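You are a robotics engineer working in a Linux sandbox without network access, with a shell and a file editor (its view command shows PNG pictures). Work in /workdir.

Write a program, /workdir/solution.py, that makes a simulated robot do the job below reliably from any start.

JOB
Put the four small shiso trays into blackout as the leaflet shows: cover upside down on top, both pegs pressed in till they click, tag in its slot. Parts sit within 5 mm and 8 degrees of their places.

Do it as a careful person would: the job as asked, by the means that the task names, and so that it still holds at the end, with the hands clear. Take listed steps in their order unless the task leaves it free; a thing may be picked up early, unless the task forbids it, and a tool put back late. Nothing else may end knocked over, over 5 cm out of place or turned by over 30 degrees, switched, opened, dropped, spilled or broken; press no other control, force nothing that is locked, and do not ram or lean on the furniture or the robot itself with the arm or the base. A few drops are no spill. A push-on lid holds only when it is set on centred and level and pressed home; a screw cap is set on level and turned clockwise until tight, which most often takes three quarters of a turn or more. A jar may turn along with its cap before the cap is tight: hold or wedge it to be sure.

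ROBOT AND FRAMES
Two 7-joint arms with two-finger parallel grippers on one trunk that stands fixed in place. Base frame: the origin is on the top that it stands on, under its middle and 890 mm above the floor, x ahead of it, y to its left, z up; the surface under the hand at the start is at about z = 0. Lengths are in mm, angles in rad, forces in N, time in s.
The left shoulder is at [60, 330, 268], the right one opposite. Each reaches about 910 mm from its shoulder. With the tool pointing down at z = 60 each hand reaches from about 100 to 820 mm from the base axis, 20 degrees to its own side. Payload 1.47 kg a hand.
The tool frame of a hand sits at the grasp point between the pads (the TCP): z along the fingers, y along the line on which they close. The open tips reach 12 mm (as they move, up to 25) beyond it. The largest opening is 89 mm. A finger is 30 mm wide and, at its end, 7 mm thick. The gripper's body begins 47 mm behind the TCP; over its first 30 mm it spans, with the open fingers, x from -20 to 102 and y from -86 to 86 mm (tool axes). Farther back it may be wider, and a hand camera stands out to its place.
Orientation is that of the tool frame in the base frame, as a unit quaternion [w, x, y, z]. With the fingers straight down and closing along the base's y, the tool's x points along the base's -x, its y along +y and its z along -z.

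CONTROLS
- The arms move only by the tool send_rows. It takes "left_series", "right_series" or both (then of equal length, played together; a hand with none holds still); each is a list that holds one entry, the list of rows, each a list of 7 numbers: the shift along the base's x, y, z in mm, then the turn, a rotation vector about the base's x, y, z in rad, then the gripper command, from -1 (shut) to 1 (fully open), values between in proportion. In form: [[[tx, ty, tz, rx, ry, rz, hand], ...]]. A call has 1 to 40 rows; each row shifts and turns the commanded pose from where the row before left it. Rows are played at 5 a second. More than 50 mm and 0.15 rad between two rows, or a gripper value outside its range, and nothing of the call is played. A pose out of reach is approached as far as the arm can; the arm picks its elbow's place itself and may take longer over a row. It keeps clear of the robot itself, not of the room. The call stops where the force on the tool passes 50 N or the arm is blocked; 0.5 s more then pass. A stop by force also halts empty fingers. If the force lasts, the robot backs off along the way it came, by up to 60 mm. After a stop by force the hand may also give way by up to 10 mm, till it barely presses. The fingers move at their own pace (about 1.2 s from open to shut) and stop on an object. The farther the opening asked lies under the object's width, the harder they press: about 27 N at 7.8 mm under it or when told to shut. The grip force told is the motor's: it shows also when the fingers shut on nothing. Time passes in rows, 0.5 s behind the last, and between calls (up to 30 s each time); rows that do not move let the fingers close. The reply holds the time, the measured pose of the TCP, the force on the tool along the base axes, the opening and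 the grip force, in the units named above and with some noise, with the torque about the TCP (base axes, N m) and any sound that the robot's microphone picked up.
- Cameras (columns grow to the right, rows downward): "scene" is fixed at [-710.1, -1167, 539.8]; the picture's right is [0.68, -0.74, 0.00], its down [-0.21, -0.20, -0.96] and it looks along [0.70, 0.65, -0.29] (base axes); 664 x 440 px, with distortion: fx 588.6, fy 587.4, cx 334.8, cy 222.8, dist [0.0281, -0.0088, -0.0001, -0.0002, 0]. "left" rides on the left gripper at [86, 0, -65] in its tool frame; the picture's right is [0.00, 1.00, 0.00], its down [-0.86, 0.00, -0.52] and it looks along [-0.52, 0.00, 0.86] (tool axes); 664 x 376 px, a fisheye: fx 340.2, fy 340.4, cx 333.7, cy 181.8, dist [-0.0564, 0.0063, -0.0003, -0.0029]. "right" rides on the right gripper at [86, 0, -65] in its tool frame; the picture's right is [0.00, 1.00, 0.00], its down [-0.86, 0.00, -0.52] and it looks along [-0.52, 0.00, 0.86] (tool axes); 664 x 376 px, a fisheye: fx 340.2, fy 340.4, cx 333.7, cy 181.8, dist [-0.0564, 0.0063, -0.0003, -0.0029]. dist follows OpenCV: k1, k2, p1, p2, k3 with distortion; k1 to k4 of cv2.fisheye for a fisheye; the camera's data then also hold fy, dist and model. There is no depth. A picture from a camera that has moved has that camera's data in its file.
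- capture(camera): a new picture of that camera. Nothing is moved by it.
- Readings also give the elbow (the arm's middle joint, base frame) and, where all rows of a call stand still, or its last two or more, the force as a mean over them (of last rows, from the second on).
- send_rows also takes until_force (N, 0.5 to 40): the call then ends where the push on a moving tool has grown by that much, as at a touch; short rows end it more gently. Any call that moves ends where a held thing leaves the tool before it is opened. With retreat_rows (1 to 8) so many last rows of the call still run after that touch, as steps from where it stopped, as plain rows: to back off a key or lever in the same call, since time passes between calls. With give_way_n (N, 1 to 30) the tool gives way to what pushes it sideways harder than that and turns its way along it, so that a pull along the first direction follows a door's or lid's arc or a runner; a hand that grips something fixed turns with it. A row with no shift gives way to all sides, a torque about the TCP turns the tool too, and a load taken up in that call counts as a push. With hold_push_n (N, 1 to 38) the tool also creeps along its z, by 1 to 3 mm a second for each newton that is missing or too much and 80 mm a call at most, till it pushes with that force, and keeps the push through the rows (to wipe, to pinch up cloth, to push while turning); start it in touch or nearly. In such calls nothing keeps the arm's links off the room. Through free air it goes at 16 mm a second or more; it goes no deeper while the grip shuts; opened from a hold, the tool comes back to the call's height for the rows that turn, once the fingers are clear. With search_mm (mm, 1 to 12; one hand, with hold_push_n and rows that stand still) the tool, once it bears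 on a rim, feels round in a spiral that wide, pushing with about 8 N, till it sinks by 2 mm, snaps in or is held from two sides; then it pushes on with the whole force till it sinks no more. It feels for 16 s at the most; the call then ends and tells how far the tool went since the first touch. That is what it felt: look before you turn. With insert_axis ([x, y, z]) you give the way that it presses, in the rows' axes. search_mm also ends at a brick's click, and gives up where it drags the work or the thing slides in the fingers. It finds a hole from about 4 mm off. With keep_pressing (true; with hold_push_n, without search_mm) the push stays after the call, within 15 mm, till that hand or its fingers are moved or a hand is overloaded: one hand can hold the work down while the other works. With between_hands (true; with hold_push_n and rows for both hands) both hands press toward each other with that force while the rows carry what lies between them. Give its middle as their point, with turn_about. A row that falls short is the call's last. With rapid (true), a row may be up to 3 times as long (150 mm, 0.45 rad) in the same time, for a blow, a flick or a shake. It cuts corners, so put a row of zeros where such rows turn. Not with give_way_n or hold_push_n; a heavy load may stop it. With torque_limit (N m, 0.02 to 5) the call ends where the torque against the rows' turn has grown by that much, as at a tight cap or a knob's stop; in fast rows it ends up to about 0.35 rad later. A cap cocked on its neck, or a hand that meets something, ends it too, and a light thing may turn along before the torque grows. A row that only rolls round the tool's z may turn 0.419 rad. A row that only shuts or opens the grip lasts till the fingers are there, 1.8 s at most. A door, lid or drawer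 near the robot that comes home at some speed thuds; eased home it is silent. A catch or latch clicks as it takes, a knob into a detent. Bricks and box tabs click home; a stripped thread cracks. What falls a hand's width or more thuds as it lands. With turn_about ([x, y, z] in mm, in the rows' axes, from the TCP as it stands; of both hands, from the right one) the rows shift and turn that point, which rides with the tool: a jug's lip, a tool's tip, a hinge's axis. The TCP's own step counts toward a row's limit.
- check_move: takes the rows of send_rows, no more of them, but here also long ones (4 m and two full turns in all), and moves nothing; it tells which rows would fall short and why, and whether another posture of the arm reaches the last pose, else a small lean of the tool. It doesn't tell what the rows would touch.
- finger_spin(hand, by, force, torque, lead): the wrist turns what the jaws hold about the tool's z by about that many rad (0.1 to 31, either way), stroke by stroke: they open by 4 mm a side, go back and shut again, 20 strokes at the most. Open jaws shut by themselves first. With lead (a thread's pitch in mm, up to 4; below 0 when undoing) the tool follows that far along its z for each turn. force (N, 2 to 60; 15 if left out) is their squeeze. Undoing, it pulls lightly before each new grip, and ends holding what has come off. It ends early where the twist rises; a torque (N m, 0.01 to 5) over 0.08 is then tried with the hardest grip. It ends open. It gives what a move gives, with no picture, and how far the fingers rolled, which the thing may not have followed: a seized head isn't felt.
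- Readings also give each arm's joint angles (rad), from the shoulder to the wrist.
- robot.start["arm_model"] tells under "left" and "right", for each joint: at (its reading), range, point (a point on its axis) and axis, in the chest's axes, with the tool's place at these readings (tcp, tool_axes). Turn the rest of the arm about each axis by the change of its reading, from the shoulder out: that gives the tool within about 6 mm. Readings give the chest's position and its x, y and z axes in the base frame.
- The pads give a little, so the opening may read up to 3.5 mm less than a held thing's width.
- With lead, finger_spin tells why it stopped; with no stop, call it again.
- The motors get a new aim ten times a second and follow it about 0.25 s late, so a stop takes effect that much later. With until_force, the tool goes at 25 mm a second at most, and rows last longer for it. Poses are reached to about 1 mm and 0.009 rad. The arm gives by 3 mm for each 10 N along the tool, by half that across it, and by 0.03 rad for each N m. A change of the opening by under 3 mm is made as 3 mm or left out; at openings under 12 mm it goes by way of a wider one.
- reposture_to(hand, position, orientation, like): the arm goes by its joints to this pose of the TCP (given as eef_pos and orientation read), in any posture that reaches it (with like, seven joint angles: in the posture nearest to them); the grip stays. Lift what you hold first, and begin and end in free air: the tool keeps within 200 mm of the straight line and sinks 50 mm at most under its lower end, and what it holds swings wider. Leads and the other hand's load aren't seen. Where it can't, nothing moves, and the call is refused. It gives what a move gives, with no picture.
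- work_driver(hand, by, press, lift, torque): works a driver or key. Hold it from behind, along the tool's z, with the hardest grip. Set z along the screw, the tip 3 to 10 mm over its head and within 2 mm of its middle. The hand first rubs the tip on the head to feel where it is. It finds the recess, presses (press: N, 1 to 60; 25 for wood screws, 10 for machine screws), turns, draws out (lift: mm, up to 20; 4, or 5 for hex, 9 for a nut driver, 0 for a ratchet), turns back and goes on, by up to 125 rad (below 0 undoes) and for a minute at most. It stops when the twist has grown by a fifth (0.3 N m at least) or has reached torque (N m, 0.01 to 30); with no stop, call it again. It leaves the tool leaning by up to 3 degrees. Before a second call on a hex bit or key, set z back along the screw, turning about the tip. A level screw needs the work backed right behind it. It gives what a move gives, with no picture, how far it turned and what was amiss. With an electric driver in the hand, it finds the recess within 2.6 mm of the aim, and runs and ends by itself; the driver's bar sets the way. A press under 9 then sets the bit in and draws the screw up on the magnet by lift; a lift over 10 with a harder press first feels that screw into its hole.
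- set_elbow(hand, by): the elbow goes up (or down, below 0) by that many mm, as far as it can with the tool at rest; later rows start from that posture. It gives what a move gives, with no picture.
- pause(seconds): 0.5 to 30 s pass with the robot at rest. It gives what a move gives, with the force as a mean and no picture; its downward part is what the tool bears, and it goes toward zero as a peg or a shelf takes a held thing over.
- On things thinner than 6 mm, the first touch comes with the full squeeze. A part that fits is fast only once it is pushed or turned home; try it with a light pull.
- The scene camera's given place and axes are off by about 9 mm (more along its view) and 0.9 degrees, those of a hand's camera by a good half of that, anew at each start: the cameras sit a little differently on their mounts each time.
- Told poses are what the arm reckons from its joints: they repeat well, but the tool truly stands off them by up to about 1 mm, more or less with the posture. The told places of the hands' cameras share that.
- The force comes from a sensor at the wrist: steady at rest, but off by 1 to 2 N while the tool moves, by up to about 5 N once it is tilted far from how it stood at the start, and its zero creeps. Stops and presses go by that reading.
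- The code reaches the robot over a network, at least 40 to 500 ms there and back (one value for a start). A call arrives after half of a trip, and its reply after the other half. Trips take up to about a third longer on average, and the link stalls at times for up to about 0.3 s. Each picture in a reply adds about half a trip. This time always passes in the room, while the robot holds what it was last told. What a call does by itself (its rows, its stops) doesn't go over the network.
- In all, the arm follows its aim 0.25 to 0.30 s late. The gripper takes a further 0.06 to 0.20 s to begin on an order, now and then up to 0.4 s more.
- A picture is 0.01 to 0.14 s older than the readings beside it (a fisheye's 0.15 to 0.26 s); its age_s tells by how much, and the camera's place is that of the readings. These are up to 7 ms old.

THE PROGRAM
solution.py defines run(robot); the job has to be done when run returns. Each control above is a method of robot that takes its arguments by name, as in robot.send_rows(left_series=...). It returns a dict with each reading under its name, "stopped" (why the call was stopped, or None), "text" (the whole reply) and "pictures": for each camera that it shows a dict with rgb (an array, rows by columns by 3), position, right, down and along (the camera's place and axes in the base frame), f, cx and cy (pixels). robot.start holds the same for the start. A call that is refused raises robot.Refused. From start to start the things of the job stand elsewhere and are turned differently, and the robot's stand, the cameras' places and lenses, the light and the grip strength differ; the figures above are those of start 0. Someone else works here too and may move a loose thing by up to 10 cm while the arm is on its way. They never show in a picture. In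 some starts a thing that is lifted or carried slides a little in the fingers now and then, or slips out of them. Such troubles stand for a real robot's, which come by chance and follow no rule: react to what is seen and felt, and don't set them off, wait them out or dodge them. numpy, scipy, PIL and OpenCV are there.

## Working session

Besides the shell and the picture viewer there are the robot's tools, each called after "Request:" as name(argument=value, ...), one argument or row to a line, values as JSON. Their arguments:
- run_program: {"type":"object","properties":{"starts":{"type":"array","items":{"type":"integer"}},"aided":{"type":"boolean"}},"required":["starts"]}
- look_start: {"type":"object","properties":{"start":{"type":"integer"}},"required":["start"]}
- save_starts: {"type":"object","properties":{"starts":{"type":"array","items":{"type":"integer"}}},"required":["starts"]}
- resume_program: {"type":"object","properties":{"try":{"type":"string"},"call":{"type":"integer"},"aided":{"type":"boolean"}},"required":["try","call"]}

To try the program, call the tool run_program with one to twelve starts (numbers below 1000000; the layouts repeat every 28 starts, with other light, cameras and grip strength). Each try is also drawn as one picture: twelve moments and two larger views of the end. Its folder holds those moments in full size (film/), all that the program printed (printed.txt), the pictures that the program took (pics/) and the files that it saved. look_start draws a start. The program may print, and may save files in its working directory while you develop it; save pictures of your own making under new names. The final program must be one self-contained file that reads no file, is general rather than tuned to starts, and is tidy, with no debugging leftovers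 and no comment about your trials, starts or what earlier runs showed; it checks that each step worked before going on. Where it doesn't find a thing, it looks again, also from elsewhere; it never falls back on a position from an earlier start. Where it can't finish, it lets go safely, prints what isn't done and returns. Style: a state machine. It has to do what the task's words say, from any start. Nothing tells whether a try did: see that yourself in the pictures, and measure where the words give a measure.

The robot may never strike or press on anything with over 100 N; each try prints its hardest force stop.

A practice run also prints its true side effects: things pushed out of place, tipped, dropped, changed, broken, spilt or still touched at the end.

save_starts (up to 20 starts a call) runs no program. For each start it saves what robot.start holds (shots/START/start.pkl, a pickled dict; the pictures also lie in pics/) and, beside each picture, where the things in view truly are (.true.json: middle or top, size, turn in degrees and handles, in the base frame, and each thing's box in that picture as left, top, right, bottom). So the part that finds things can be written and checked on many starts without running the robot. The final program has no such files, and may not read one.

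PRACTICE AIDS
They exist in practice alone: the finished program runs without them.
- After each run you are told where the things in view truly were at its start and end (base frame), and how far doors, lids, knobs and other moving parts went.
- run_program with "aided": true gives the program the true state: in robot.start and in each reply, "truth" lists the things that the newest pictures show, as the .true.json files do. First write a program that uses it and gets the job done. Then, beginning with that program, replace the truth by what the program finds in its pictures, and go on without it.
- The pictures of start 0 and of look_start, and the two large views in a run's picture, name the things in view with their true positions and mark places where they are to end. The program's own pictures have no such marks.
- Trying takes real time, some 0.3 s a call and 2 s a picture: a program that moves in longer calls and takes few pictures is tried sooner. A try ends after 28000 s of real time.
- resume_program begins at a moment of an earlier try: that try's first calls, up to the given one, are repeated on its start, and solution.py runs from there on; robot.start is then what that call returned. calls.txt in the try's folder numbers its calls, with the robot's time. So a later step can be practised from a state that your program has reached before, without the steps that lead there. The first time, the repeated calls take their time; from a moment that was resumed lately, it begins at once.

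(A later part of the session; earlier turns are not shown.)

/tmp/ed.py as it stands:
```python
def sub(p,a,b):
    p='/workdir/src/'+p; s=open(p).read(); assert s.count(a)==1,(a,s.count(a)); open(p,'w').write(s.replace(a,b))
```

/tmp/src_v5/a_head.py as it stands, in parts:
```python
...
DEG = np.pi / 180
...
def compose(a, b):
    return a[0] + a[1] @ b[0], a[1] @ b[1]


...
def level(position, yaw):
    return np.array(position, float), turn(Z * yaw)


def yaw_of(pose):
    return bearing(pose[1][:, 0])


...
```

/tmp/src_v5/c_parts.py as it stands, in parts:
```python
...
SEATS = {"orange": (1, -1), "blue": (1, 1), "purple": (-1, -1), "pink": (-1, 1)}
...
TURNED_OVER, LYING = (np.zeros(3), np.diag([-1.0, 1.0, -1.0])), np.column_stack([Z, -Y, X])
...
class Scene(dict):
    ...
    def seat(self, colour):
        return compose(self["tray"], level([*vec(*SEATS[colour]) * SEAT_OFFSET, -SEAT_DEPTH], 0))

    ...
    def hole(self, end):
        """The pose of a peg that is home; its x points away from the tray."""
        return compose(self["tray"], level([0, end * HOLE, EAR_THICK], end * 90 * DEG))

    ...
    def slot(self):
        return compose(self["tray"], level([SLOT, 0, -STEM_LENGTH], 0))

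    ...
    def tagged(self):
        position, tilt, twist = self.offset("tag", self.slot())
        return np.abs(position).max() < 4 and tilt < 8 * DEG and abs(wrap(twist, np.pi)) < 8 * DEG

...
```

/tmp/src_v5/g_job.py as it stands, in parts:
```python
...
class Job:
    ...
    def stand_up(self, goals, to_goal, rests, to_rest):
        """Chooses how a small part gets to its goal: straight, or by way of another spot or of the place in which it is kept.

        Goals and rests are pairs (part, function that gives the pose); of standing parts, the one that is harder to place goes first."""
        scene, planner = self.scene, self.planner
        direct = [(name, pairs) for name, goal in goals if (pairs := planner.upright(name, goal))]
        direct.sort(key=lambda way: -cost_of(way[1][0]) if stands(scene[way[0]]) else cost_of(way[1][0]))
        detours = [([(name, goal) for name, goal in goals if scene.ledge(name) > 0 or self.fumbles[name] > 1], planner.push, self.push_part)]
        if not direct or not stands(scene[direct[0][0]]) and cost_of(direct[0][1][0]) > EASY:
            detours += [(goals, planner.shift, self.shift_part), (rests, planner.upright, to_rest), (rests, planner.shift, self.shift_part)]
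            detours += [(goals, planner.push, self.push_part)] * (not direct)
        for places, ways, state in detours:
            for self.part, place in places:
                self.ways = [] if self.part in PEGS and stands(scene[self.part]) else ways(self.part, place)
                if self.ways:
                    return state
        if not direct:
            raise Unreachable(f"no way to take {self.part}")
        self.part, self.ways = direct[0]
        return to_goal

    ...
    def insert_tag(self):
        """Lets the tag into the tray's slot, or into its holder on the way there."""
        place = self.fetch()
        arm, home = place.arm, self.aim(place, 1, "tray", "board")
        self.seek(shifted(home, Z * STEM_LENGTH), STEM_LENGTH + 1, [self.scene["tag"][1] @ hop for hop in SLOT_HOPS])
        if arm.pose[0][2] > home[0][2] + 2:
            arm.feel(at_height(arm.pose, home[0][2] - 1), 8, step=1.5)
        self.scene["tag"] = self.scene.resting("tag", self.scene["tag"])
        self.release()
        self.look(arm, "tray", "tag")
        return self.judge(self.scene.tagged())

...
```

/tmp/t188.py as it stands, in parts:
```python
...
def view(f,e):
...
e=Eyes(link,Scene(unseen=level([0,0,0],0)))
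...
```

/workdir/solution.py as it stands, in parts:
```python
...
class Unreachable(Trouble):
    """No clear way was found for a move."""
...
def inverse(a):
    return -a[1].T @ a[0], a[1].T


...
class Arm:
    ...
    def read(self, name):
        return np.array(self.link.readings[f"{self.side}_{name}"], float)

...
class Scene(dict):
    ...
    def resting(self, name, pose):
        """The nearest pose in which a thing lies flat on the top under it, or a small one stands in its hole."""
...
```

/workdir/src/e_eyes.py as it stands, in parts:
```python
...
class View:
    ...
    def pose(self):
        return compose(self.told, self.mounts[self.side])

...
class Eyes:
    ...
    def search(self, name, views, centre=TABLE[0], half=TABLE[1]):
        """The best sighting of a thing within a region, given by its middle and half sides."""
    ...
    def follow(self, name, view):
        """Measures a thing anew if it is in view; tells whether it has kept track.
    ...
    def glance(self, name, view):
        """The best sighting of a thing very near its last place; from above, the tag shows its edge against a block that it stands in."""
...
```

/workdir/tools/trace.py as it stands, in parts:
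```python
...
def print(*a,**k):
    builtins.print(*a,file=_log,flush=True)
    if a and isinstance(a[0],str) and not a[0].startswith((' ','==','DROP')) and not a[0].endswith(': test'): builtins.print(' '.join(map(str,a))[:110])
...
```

View /tmp/m193.png

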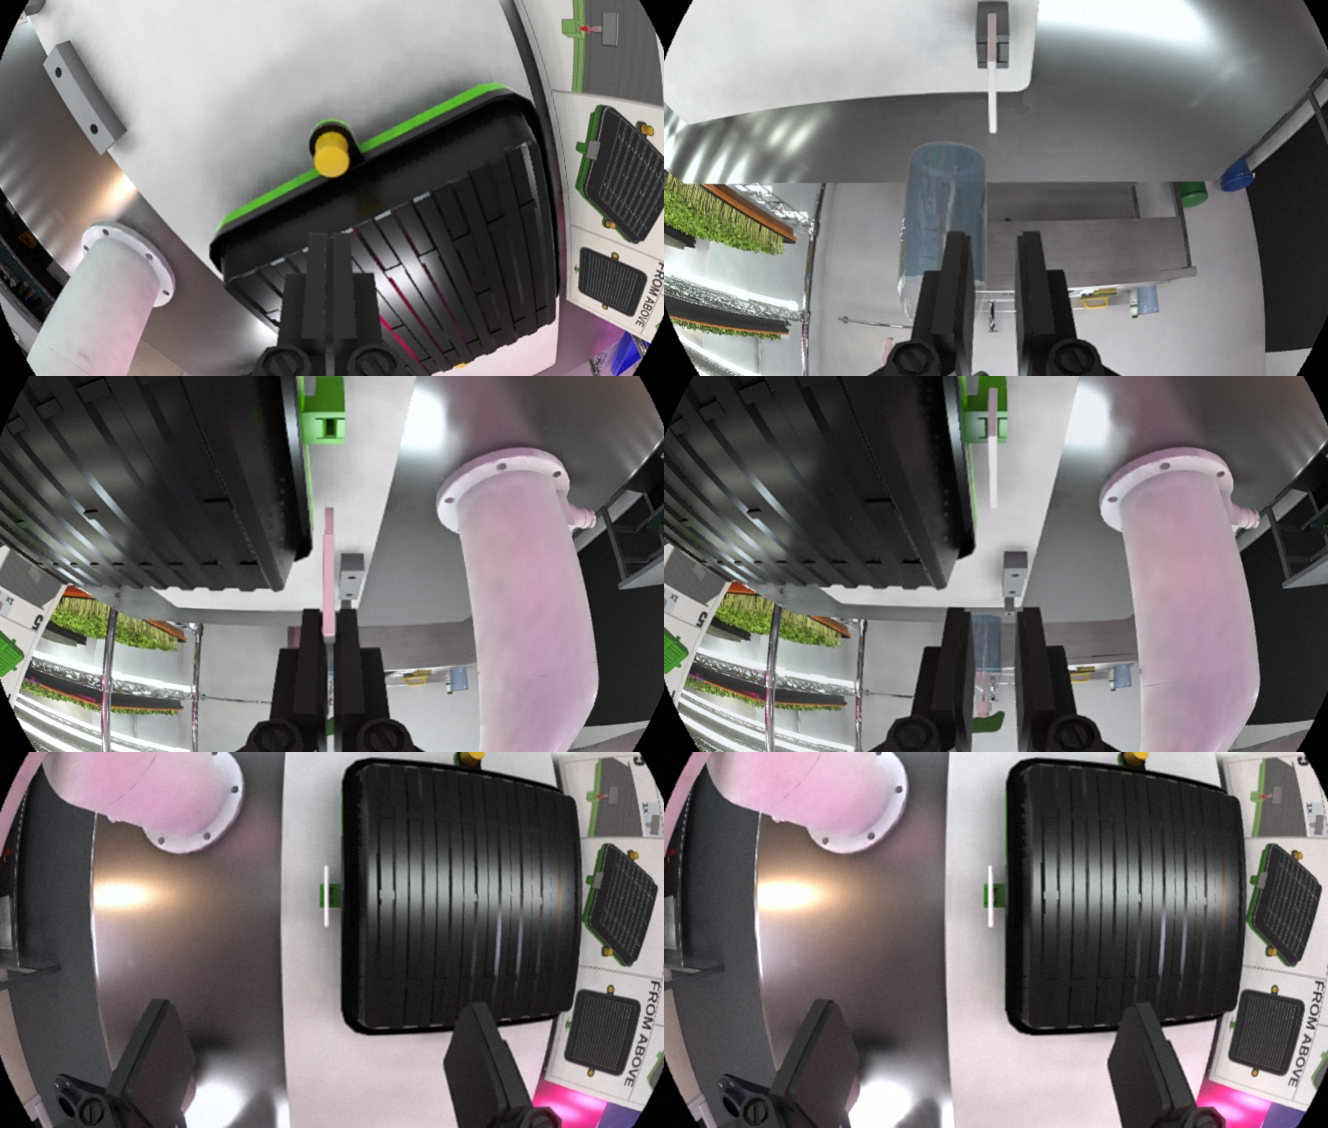

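```bash
cd /workdir; sed -n '1,/^V+=/p' /tmp/t188.py > /tmp/t193.py; cat >> /tmp/t193.py <<'E'
s=e.scene
s['tray']=level([342,220.5,48],np.pi if abs(yaw_of(s['tray']))>2 else 0); s['cover']=compose(level([342,221,48.9],np.pi),TURNED_OVER)
for c in SEATS: s[c]=s.seat(c)
s['peg 1']=s.hole(1); s['peg 2']=s.hole(-1); s['tag']=s.slot()
print('slot',s.slot()[0])
for f in [f for f in fs if f.split('/')[-1][:3] in('459','469','481')]:
    v=view(f,e); e.follow('tray',v); print(f[-14:],'tray',s['tray'][0],yaw_of(s['tray'])/DEG)
    if '459' in f: s['tag']=s.slot(); continue
    g=e.glance('tag',v); o=e.search('tag',[v],s['tag'][0][:2],(130,130))
    print(' glance',g.hits,g.count,'search',o.hits,o.count,o.pose and (o.pose[0],o.pose[1][:,2]))
    print(' follow',e.follow('tag',v),s['tag'][0],s['tag'][1][:,2],s.tagged())
E
sed -i 's/opening=89 if int(f.split(.\/.)\[-1\]\[:3\])<135 else 45/opening=89 if int(f.split("\/")[-1][:3])<135 or "right" in f else 14/' /tmp/t193.py; timeout 120 python3 /tmp/t193.py 1 080_start193 2>&1 | sed 's/np.float64//g' | tail
```

```text
1 [] {'left': array([0.99, 1.  , 0.96]), 'right': array([0.97, 1.  , 0.94])} float32
{'tray': (0.91), 'cover': (0.86), 'board': (0.74), 'orange': (0.92), 'blue': (0.91), 'purple': (0.93), 'pink': (0.92), 'leaflet': (0.53), 'bottle': (0.7), 'peg 1': (0.86), 'peg 2': (0.83)}
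slot [211.  220.5  25.5]
/459_left.json tray [340.26 219.4   48.  ] -179.99055443489817
/469_left.json tray [340.26 219.4   48.  ] -179.99055443489817
 glance 75 92 search 28.812784 92 (array([174.75, 307.12,   9.59]), array([ 1.  , -0.03, -0.  ]))
 follow True [209.26 219.38  25.5 ] [-0. -0.  1.] True
481_right.json tray [341.66 218.46  48.  ] -179.80623351291925
 glance 75 92 search 27.649937 92 (array([277.4 , 230.26,  90.39]), array([-1.  , -0.01,  0.  ]))
 follow True [210.66 218.01  25.5 ] [-0. -0.  1.] True
```

```bash
cd /workdir; cp -r src /tmp/src_v6; python3 - <<'E'
exec(open('/tmp/ed.py').read())
sub('g_job.py','''        self.scene["tag"] = self.scene.resting("tag", self.scene["tag"])
''','''        self.scene["tag"] = self.scene.resting("tag", compose(arm.pose, inverse(self.grasp)))
''')
sub('g_job.py','''        if not direct:
            raise Unreachable(f"no way to take {self.part}")
''','''        if not direct:
            self.lost.add(self.part)
            raise Unreachable(f"no way to take {self.part}")
''')
E
cat src/[a-y]_*.py > solution.py; cp solution.py /tmp/final_v7.py; diff /tmp/final_v6.py solution.py; python3 -c "import ast;ast.parse(open('solution.py').read())"
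```

```text
2109a2110
>             self.lost.add(self.part)
2193c2194
<         self.scene["tag"] = self.scene.resting("tag", self.scene["tag"])
---
>         self.scene["tag"] = self.scene.resting("tag", compose(arm.pose, inverse(self.grasp)))
```

Request:
run_program(
  starts=[201,202,203,204,205,206,207,208,209,210],
)

```text
start 201: the program ran to its end; ended at 843 s after 466 calls; force stops 0; side effects: none; picture: runs/081_start201/film.png
truly, at the start (base frame, mm): square watering tray middle [324.0, -210.0, 28.0], turned 86.0 degrees; small shiso tray middle [285.0, 195.0, 40.0], turned -91.0 degrees; small shiso tray middle [471.0, 101.0, 40.0], turned 161.0 degrees; small shiso tray middle [295.0, 38.0, 40.0], turned -176.0 degrees; small shiso tray middle [578.0, 274.0, 32.0], turned 165.0 degrees; square cover tray middle [313.0, -570.0, 28.0], turned 92.0 degrees; crop tag middle [187.0, 200.0, 37.0], turned -90.0 degrees; rim peg middle [187.0, 115.0, 29.0], turned -90.0 degrees; rim peg middle [208.0, 53.0, 17.0], turned 169.0 degrees; misting bottle trigger middle [269.0, 358.0, 184.0], turned to -0.0 degrees (shut 0.0, open 20.0); misting bottle middle [239.0, 363.0, 114.0], turned 170.0 degrees; blackout leaflet middle [602.0, -206.0, 133.0], turned -89.0 degrees; tray work board middle [325.0, -200.0, 17.0], turned -90.0 degrees
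truly, at the end (base frame, mm): square watering tray middle [325.0, -209.0, 28.0], turned 86.0 degrees; square cover tray middle [317.0, -208.0, 68.0], turned -94.0 degrees; rim peg middle [308.0, -342.0, 54.0], turned -152.0 degrees; rim peg middle [325.0, -75.0, 54.0], turned 79.0 degrees
truly, parts that move: misting bottle trigger turns from 0 (shut) to 20 (open) degrees: -0 at the start, -0 to -0 on the way, -0 at the end
The blackout set is complete.

start 202: the program ran to its end; ended at 957 s after 533 calls; force stops 0; side effects: none; picture: runs/081_start202/film.png
truly, at the start (base frame, mm): square watering tray middle [291.0, -102.0, 28.0], turned -165.0 degrees; small shiso tray middle [285.0, 295.0, 40.0], turned -91.0 degrees; small shiso tray middle [467.0, 177.0, 40.0], turned 1.0 degrees; small shiso tray middle [285.0, 155.0, 40.0], turned 91.0 degrees; small shiso tray middle [472.0, 336.0, 40.0], turned 60.0 degrees; square cover tray middle [320.0, -503.0, 28.0], turned -150.0 degrees; crop tag middle [187.0, 300.0, 37.0], turned -90.0 degrees; rim peg middle [187.0, 215.0, 29.0], turned -90.0 degrees; rim peg middle [178.0, 115.0, 17.0], turned 157.0 degrees; misting bottle trigger middle [269.0, 458.0, 184.0], turned to -0.0 degrees (shut 0.0, open 20.0); blackout leaflet middle [595.0, -100.0, 133.0], turned -90.0 degrees; misting bottle middle [239.0, 463.0, 114.0], turned 170.0 degrees; tray work board middle [325.0, -100.0, 17.0], turned -90.0 degrees
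truly, at the end (base frame, mm): square watering tray middle [291.0, -100.0, 28.0], turned -165.0 degrees; square cover tray middle [293.0, -109.0, 68.0], turned 15.0 degrees; crop tag middle [260.0, 18.0, 51.0], turned 15.0 degrees; rim peg middle [163.0, -143.0, 54.0], turned 101.0 degrees; rim peg middle [423.0, -75.0, 54.0], turned 49.0 degrees; misting bottle trigger middle [269.0, 458.0, 184.0], turned to -0.0 degrees (shut 0.0, open 20.0); misting bottle middle [239.0, 463.0, 114.0], turned 170.0 degrees
truly, parts that move: misting bottle trigger turns from 0 (shut) to 20 (open) degrees: -0 at the start, -0 to -0 on the way, -0 at the end
seat_pot: stopped in row 4 (left hand): the held thing left the tool; the commanded pose is now the measured one
lay_cover: stopped in row 5 (right hand): the held thing left the tool; the commanded pose is now the measured one
it found no way there; nothing moved
The blackout set is complete.

start 203: the program ran to its end; ended at 964 s after 472 calls; force stops 0; side effects: none; picture: runs/081_start203/film.png
truly, at the start (base frame, mm): square watering tray middle [261.0, 65.0, 28.0], turned -166.0 degrees; small shiso tray middle [290.0, 517.0, 40.0], turned -100.0 degrees; small shiso tray middle [417.0, 347.0, 40.0], turned -1.0 degrees; small shiso tray middle [279.0, 351.0, 40.0], turned 90.0 degrees; small shiso tray middle [474.0, 543.0, 40.0], turned -31.0 degrees; square cover tray middle [287.0, -300.0, 28.0], turned -97.0 degrees; crop tag middle [185.0, 498.0, 37.0], turned -91.0 degrees; rim peg middle [183.0, 413.0, 29.0], turned -91.0 degrees; rim peg middle [192.0, 254.0, 17.0], turned 109.0 degrees; misting bottle trigger middle [269.0, 658.0, 184.0], turned to -0.0 degrees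 (shut 0.0, open 20.0); blackout leaflet middle [595.0, 100.0, 133.0], turned -90.0 degrees; misting bottle middle [239.0, 663.0, 114.0], turned 170.0 degrees; tray work board middle [313.0, 95.0, 17.0], turned -91.0 degrees
truly, at the end (base frame, mm): square watering tray middle [263.0, 64.0, 28.0], turned -167.0 degrees; square cover tray middle [265.0, 56.0, 68.0], turned -167.0 degrees; crop tag middle [234.0, 183.0, 51.0], turned -167.0 degrees; rim peg middle [135.0, 24.0, 54.0], turned 157.0 degrees; rim peg middle [395.0, 87.0, 54.0], turned 7.0 degrees; misting bottle trigger middle [269.0, 658.0, 184.0], turned to -0.0 degrees (shut 0.0, open 20.0); misting bottle middle [239.0, 663.0, 114.0], turned 170.0 degrees
truly, parts that move: misting bottle trigger turns from 0 (shut) to 20 (open) degrees: -0 at the start, -0 to -0 on the way, -0 at the end
The blackout set is complete.

start 204: the program ran to its end; ended at 919 s after 547 calls; force stops 0; side effects: none; picture: runs/081_start204/film.png
truly, at the start (base frame, mm): square watering tray middle [324.0, -214.0, 28.0], turned -90.0 degrees; small shiso tray middle [314.0, 197.0, 40.0], turned -88.0 degrees; small shiso tray middle [415.0, 21.0, 40.0], turned 0.0 degrees; small shiso tray middle [277.0, 21.0, 40.0], turned 91.0 degrees; small shiso tray middle [467.0, 221.0, 40.0], turned 92.0 degrees; square cover tray middle [318.0, -603.0, 28.0], turned -75.0 degrees; crop tag middle [179.0, 166.0, 37.0], turned -90.0 degrees; rim peg middle [208.0, 42.0, 17.0], turned -177.0 degrees; rim peg middle [191.0, -12.0, 17.0], turned -62.0 degrees; blackout leaflet middle [597.0, -290.0, 133.0], turned -89.0 degrees; misting bottle trigger middle [269.0, 358.0, 184.0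], turned to -0.0 degrees (shut 0.0, open 20.0); tray work board middle [318.0, -234.0, 17.0], turned -90.0 degrees; misting bottle middle [239.0, 363.0, 114.0], turned 170.0 degrees
truly, at the end (base frame, mm): square watering tray middle [324.0, -214.0, 28.0], turned -90.0 degrees; square cover tray middle [333.0, -214.0, 68.0], turned 90.0 degrees; crop tag middle [202.0, -214.0, 51.0], turned 90.0 degrees; rim peg middle [332.0, -348.0, 54.0], turned -61.0 degrees; rim peg middle [334.0, -80.0, 55.0], turned 99.0 degrees
truly, parts that move: misting bottle trigger turns from 0 (shut) to 20 (open) degrees: -0 at the start, -0 to -0 on the way, -0 at the end
The blackout set is complete.

start 205: the program ran to its end; ended at 784 s after 465 calls; force stops 0; side effects: none; picture: runs/081_start205/film.png
truly, at the start (base frame, mm): square watering tray middle [331.0, -180.0, 28.0], turned -90.0 degrees; small shiso tray middle [285.0, 195.0, 40.0], turned -91.0 degrees; small shiso tray middle [423.0, 55.0, 40.0], turned 0.0 degrees; small shiso tray middle [285.0, 55.0, 40.0], turned 91.0 degrees; small shiso tray middle [545.0, 220.0, 32.0], turned 85.0 degrees; square cover tray middle [259.0, -502.0, 28.0], turned -179.0 degrees; crop tag middle [187.0, 200.0, 37.0], turned -90.0 degrees; rim peg middle [187.0, 55.0, 29.0], turned 15.0 degrees; rim peg middle [170.0, -84.0, 17.0], turned -179.0 degrees; blackout leaflet middle [595.0, -200.0, 133.0], turned -90.0 degrees; misting bottle trigger middle [269.0, 358.0, 184.0], turned to -0.0 degrees (shut 0.0, open 20.0); tray work board middle [325.0, -200.0, 17.0], turned -90.0 degrees; misting bottle middle [239.0, 363.0, 114.0], turned 170.0 degrees
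truly, at the end (base frame, mm): square watering tray middle [331.0, -179.0, 28.0], turned -90.0 degrees; square cover tray middle [340.0, -179.0, 68.0], turned -90.0 degrees; crop tag middle [209.0, -180.0, 51.0], turned 91.0 degrees; rim peg middle [341.0, -313.0, 54.0], turned -18.0 degrees; rim peg middle [339.0, -45.0, 54.0], turned 104.0 degrees
truly, parts that move: misting bottle trigger turns from 0 (shut) to 20 (open) degrees: -0 at the start, -0 to -0 on the way, -0 at the end
seat_pot: the fingers missed orange, 0 mm apart
The blackout set is complete.

start 206: the program ran to its end; ended at 985 s after 599 calls; force stops 0; side effects: none; picture: runs/081_start206/film.png
truly, at the start (base frame, mm): square watering tray middle [331.0, -180.0, 28.0], turned -90.0 degrees; small shiso tray middle [285.0, 195.0, 40.0], turned -91.0 degrees; small shiso tray middle [423.0, 55.0, 40.0], turned 0.0 degrees; small shiso tray middle [262.0, 68.0, 40.0], turned 176.0 degrees; small shiso tray middle [427.0, 268.0, 39.0], turned -85.0 degrees; square cover tray middle [379.0, -572.0, 28.0], turned 179.0 degrees; crop tag middle [187.0, 200.0, 37.0], turned -90.0 degrees; rim peg middle [176.0, 2.0, 17.0], turned 95.0 degrees; rim peg middle [171.0, -142.0, 17.0], turned -128.0 degrees; blackout leaflet middle [595.0, -200.0, 133.0], turned -90.0 degrees; misting bottle trigger middle [269.0, 358.0, 184.0], turned to -0.0 degrees (shut 0.0, open 20.0); tray work board middle [325.0, -200.0, 17.0], turned -90.0 degrees; misting bottle middle [239.0, 363.0, 114.0], turned 170.0 degrees
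truly, at the end (base frame, mm): square watering tray middle [331.0, -179.0, 28.0], turned -91.0 degrees; square cover tray middle [340.0, -179.0, 68.0], turned 89.0 degrees; crop tag middle [209.0, -178.0, 51.0], turned -91.0 degrees; rim peg middle [342.0, -45.0, 54.0], turned 99.0 degrees; rim peg middle [339.0, -313.0, 54.0], turned -75.0 degrees
truly, parts that move: misting bottle trigger turns from 0 (shut) to 20 (open) degrees: -0 at the start, -0 to -0 on the way, -0 at the end
lay_cover: stopped in row 5 (right hand): the held thing left the tool; the commanded pose is now the measured one
insert_tag: stopped in row 4 (right hand): the held thing left the tool; the commanded pose is now the measured one
The blackout set is complete.

start 207: the program ran to its end; ended at 665 s after 430 calls; force stops 0; side effects: none; picture: runs/081_start207/film.png
truly, at the start (base frame, mm): square watering tray middle [331.0, -180.0, 28.0], turned -90.0 degrees; small shiso tray middle [285.0, 195.0, 40.0], turned -91.0 degrees; small shiso tray middle [423.0, 55.0, 40.0], turned 0.0 degrees; small shiso tray middle [285.0, 55.0, 40.0], turned 91.0 degrees; small shiso tray middle [422.0, 270.0, 38.0], turned 14.0 degrees; square cover tray middle [298.0, -580.0, 28.0], turned -70.0 degrees; crop tag middle [187.0, 200.0, 37.0], turned -90.0 degrees; rim peg middle [187.0, 115.0, 29.0], turned -90.0 degrees; rim peg middle [187.0, 55.0, 29.0], turned -90.0 degrees; misting bottle trigger middle [269.0, 358.0, 184.0], turned to -0.0 degrees (shut 0.0, open 20.0); blackout leaflet middle [604.0, -219.0, 133.0], turned -90.0 degrees; tray work board middle [325.0, -200.0, 17.0], turned -90.0 degrees; misting bottle middle [239.0, 363.0, 114.0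], turned 170.0 degrees
truly, at the end (base frame, mm): square watering tray middle [332.0, -180.0, 28.0], turned -89.0 degrees; square cover tray middle [340.0, -180.0, 68.0], turned 91.0 degrees; crop tag middle [209.0, -182.0, 51.0], turned 90.0 degrees; rim peg middle [342.0, -314.0, 54.0], turned 96.0 degrees; rim peg middle [339.0, -46.0, 54.0], turned -98.0 degrees
truly, parts that move: misting bottle trigger turns from 0 (shut) to 20 (open) degrees: -0 at the start, -0 to -0 on the way, -0 at the end
The blackout set is complete.

start 208: the program ran to its end; ended at 1119 s after 553 calls; force stops 0; side effects: none; picture: runs/081_start208/film.png
truly, at the start (base frame, mm): square watering tray middle [246.0, -119.0, 28.0], turned -175.0 degrees; small shiso tray middle [281.0, 271.0, 40.0], turned -92.0 degrees; small shiso tray middle [416.0, 128.0, 40.0], turned -1.0 degrees; small shiso tray middle [278.0, 131.0, 40.0], turned 90.0 degrees; small shiso tray middle [476.0, 282.0, 40.0], turned 121.0 degrees; square cover tray middle [290.0, -515.0, 28.0], turned 70.0 degrees; crop tag middle [184.0, 278.0, 37.0], turned -91.0 degrees; rim peg middle [182.0, 193.0, 29.0], turned -91.0 degrees; rim peg middle [189.0, 83.0, 17.0], turned 155.0 degrees; blackout leaflet middle [602.0, -87.0, 133.0], turned -91.0 degrees; misting bottle trigger middle [269.0, 458.0, 184.0], turned to -0.0 degrees (shut 0.0, open 20.0); misting bottle middle [239.0, 463.0, 114.0], turned 170.0 degrees; tray work board middle [312.0, -125.0, 17.0], turned -91.0 degrees
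truly, at the end (base frame, mm): square watering tray middle [246.0, -119.0, 28.0], turned -174.0 degrees; square cover tray middle [246.0, -128.0, 68.0], turned 6.0 degrees; crop tag middle [233.0, 3.0, 51.0], turned 6.0 degrees; rim peg middle [113.0, -141.0, 54.0], turned -178.0 degrees; rim peg middle [380.0, -114.0, 54.0], turned 31.0 degrees; misting bottle trigger middle [269.0, 458.0, 184.0], turned to -0.0 degrees (shut 0.0, open 20.0); misting bottle middle [239.0, 463.0, 114.0], turned 170.0 degrees
truly, parts that move: misting bottle trigger turns from 0 (shut) to 20 (open) degrees: -0 at the start, -0 to -0 on the way, -0 at the end
The cover has caught on something and is put back.
The blackout set is complete.

start 209: the program ran to its end; ended at 1046 s after 627 calls; force stops 0; side effects: none; picture: runs/081_start209/film.png
truly, at the start (base frame, mm): square watering tray middle [292.0, -189.0, 28.0], turned 9.0 degrees; small shiso tray middle [285.0, 195.0, 40.0], turned -91.0 degrees; small shiso tray middle [423.0, 55.0, 40.0], turned 0.0 degrees; small shiso tray middle [285.0, 55.0, 40.0], turned 91.0 degrees; small shiso tray middle [475.0, 245.0, 40.0], turned -166.0 degrees; square cover tray middle [342.0, -604.0, 28.0], turned 15.0 degrees; crop tag middle [187.0, 200.0, 37.0], turned -90.0 degrees; rim peg middle [187.0, 115.0, 29.0], turned -90.0 degrees; rim peg middle [186.0, -4.0, 17.0], turned -171.0 degrees; misting bottle trigger middle [269.0, 358.0, 184.0], turned to -0.0 degrees (shut 0.0, open 20.0); blackout leaflet middle [595.0, -200.0, 133.0], turned -90.0 degrees; misting bottle middle [239.0, 363.0, 114.0], turned 170.0 degrees; tray work board middle [325.0, -200.0, 17.0], turned -90.0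 degrees
truly, at the end (base frame, mm): square watering tray middle [292.0, -189.0, 28.0], turned 9.0 degrees; square cover tray middle [291.0, -180.0, 68.0], turned -171.0 degrees; crop tag middle [312.0, -309.0, 51.0], turned -171.0 degrees; rim peg middle [159.0, -201.0, 54.0], turned -16.0 degrees; rim peg middle [423.0, -158.0, 54.0], turned 57.0 degrees
truly, parts that move: misting bottle trigger turns from 0 (shut) to 20 (open) degrees: -0 at the start, -0 to -0 on the way, -0 at the end
seat_pot: stopped in row 6 (left hand): the held thing left the tool; the commanded pose is now the measured one
seat_pot: stopped in row 5 (left hand): the held thing left the tool; the commanded pose is now the measured one
seat_pot: stopped in row 4 (left hand): the held thing left the tool; the commanded pose is now the measured one
seat_pot: the fingers missed purple, 0 mm apart
seat_pot: stopped in row 6 (left hand): the held thing left the tool; the commanded pose is now the measured one
The blackout set is complete.

start 210: the program ran to its end; ended at 795 s after 467 calls; force stops 0; side effects: none; picture: runs/081_start210/film.png
truly, at the start (base frame, mm): square watering tray middle [331.0, -130.0, 28.0], turned -90.0 degrees; small shiso tray middle [285.0, 245.0, 40.0], turned -91.0 degrees; small shiso tray middle [423.0, 105.0, 40.0], turned 0.0 degrees; small shiso tray middle [285.0, 105.0, 40.0], turned 91.0 degrees; small shiso tray middle [460.0, 340.0, 37.0], turned -133.0 degrees; square cover tray middle [345.0, -541.0, 28.0], turned 157.0 degrees; crop tag middle [187.0, 250.0, 37.0], turned -90.0 degrees; rim peg middle [187.0, 165.0, 29.0], turned -90.0 degrees; rim peg middle [204.0, 77.0, 17.0], turned 98.0 degrees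; blackout leaflet middle [595.0, -150.0, 133.0], turned -90.0 degrees; misting bottle trigger middle [269.0, 408.0, 184.0], turned to -0.0 degrees (shut 0.0, open 20.0); tray work board middle [325.0, -150.0, 17.0], turned -90.0 degrees; misting bottle middle [239.0, 413.0, 114.0], turned 170.0 degrees
truly, at the end (base frame, mm): square watering tray middle [333.0, -130.0, 28.0], turned -90.0 degrees; square cover tray middle [341.0, -130.0, 68.0], turned 90.0 degrees; crop tag middle [210.0, -129.0, 51.0], turned -90.0 degrees; rim peg middle [341.0, -264.0, 54.0], turned 94.0 degrees; rim peg middle [342.0, 4.0, 54.0], turned 82.0 degrees; misting bottle trigger middle [269.0, 408.0, 184.0], turned to -0.0 degrees (shut 0.0, open 20.0); misting bottle middle [239.0, 413.0, 114.0], turned 170.0 degrees
truly, parts that move: misting bottle trigger turns from 0 (shut) to 20 (open) degrees: -0 at the start, -0 to -0 on the way, -0 at the end
The blackout set is complete.
```

```bash
cd /workdir; cmp solution.py /tmp/final_v7.py && echo same; grep -nE "truth|open\(|pickle|debug|TODO|start[0-9]" solution.py; python3 -c "
from PIL import Image; import glob
n=sorted(glob.glob('runs/081_start201/pics/*.png'))[-4:]
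im=Image.new('RGB',(1328,376*2))
for i,k in enumerate(n): im.paste(Image.open(k),(i%2*664,i//2*376))
im.save('/tmp/m201.png'); print(n)"
```

```text
same
['runs/081_start201/pics/477_right.png', 'runs/081_start201/pics/491_right.png', 'runs/081_start201/pics/507_right.png', 'runs/081_start201/pics/514_right.png']
```

View /tmp/m201.png

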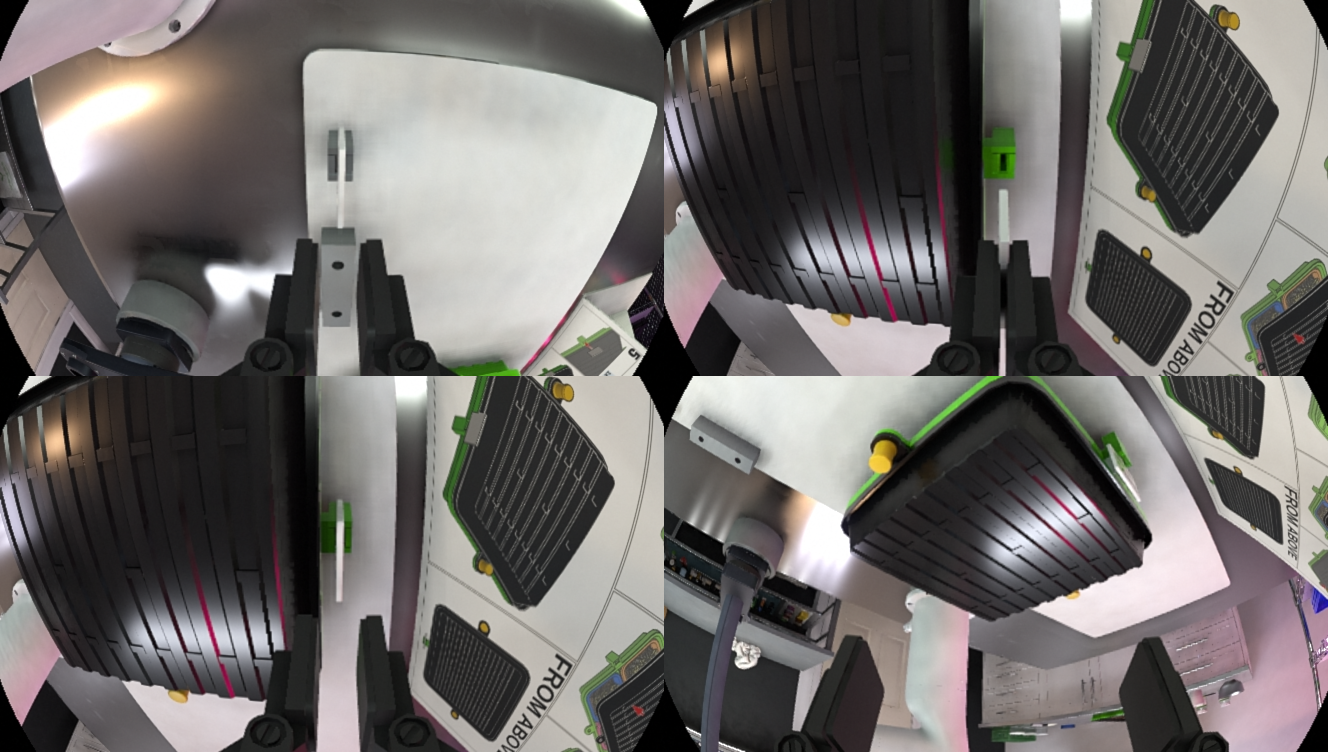

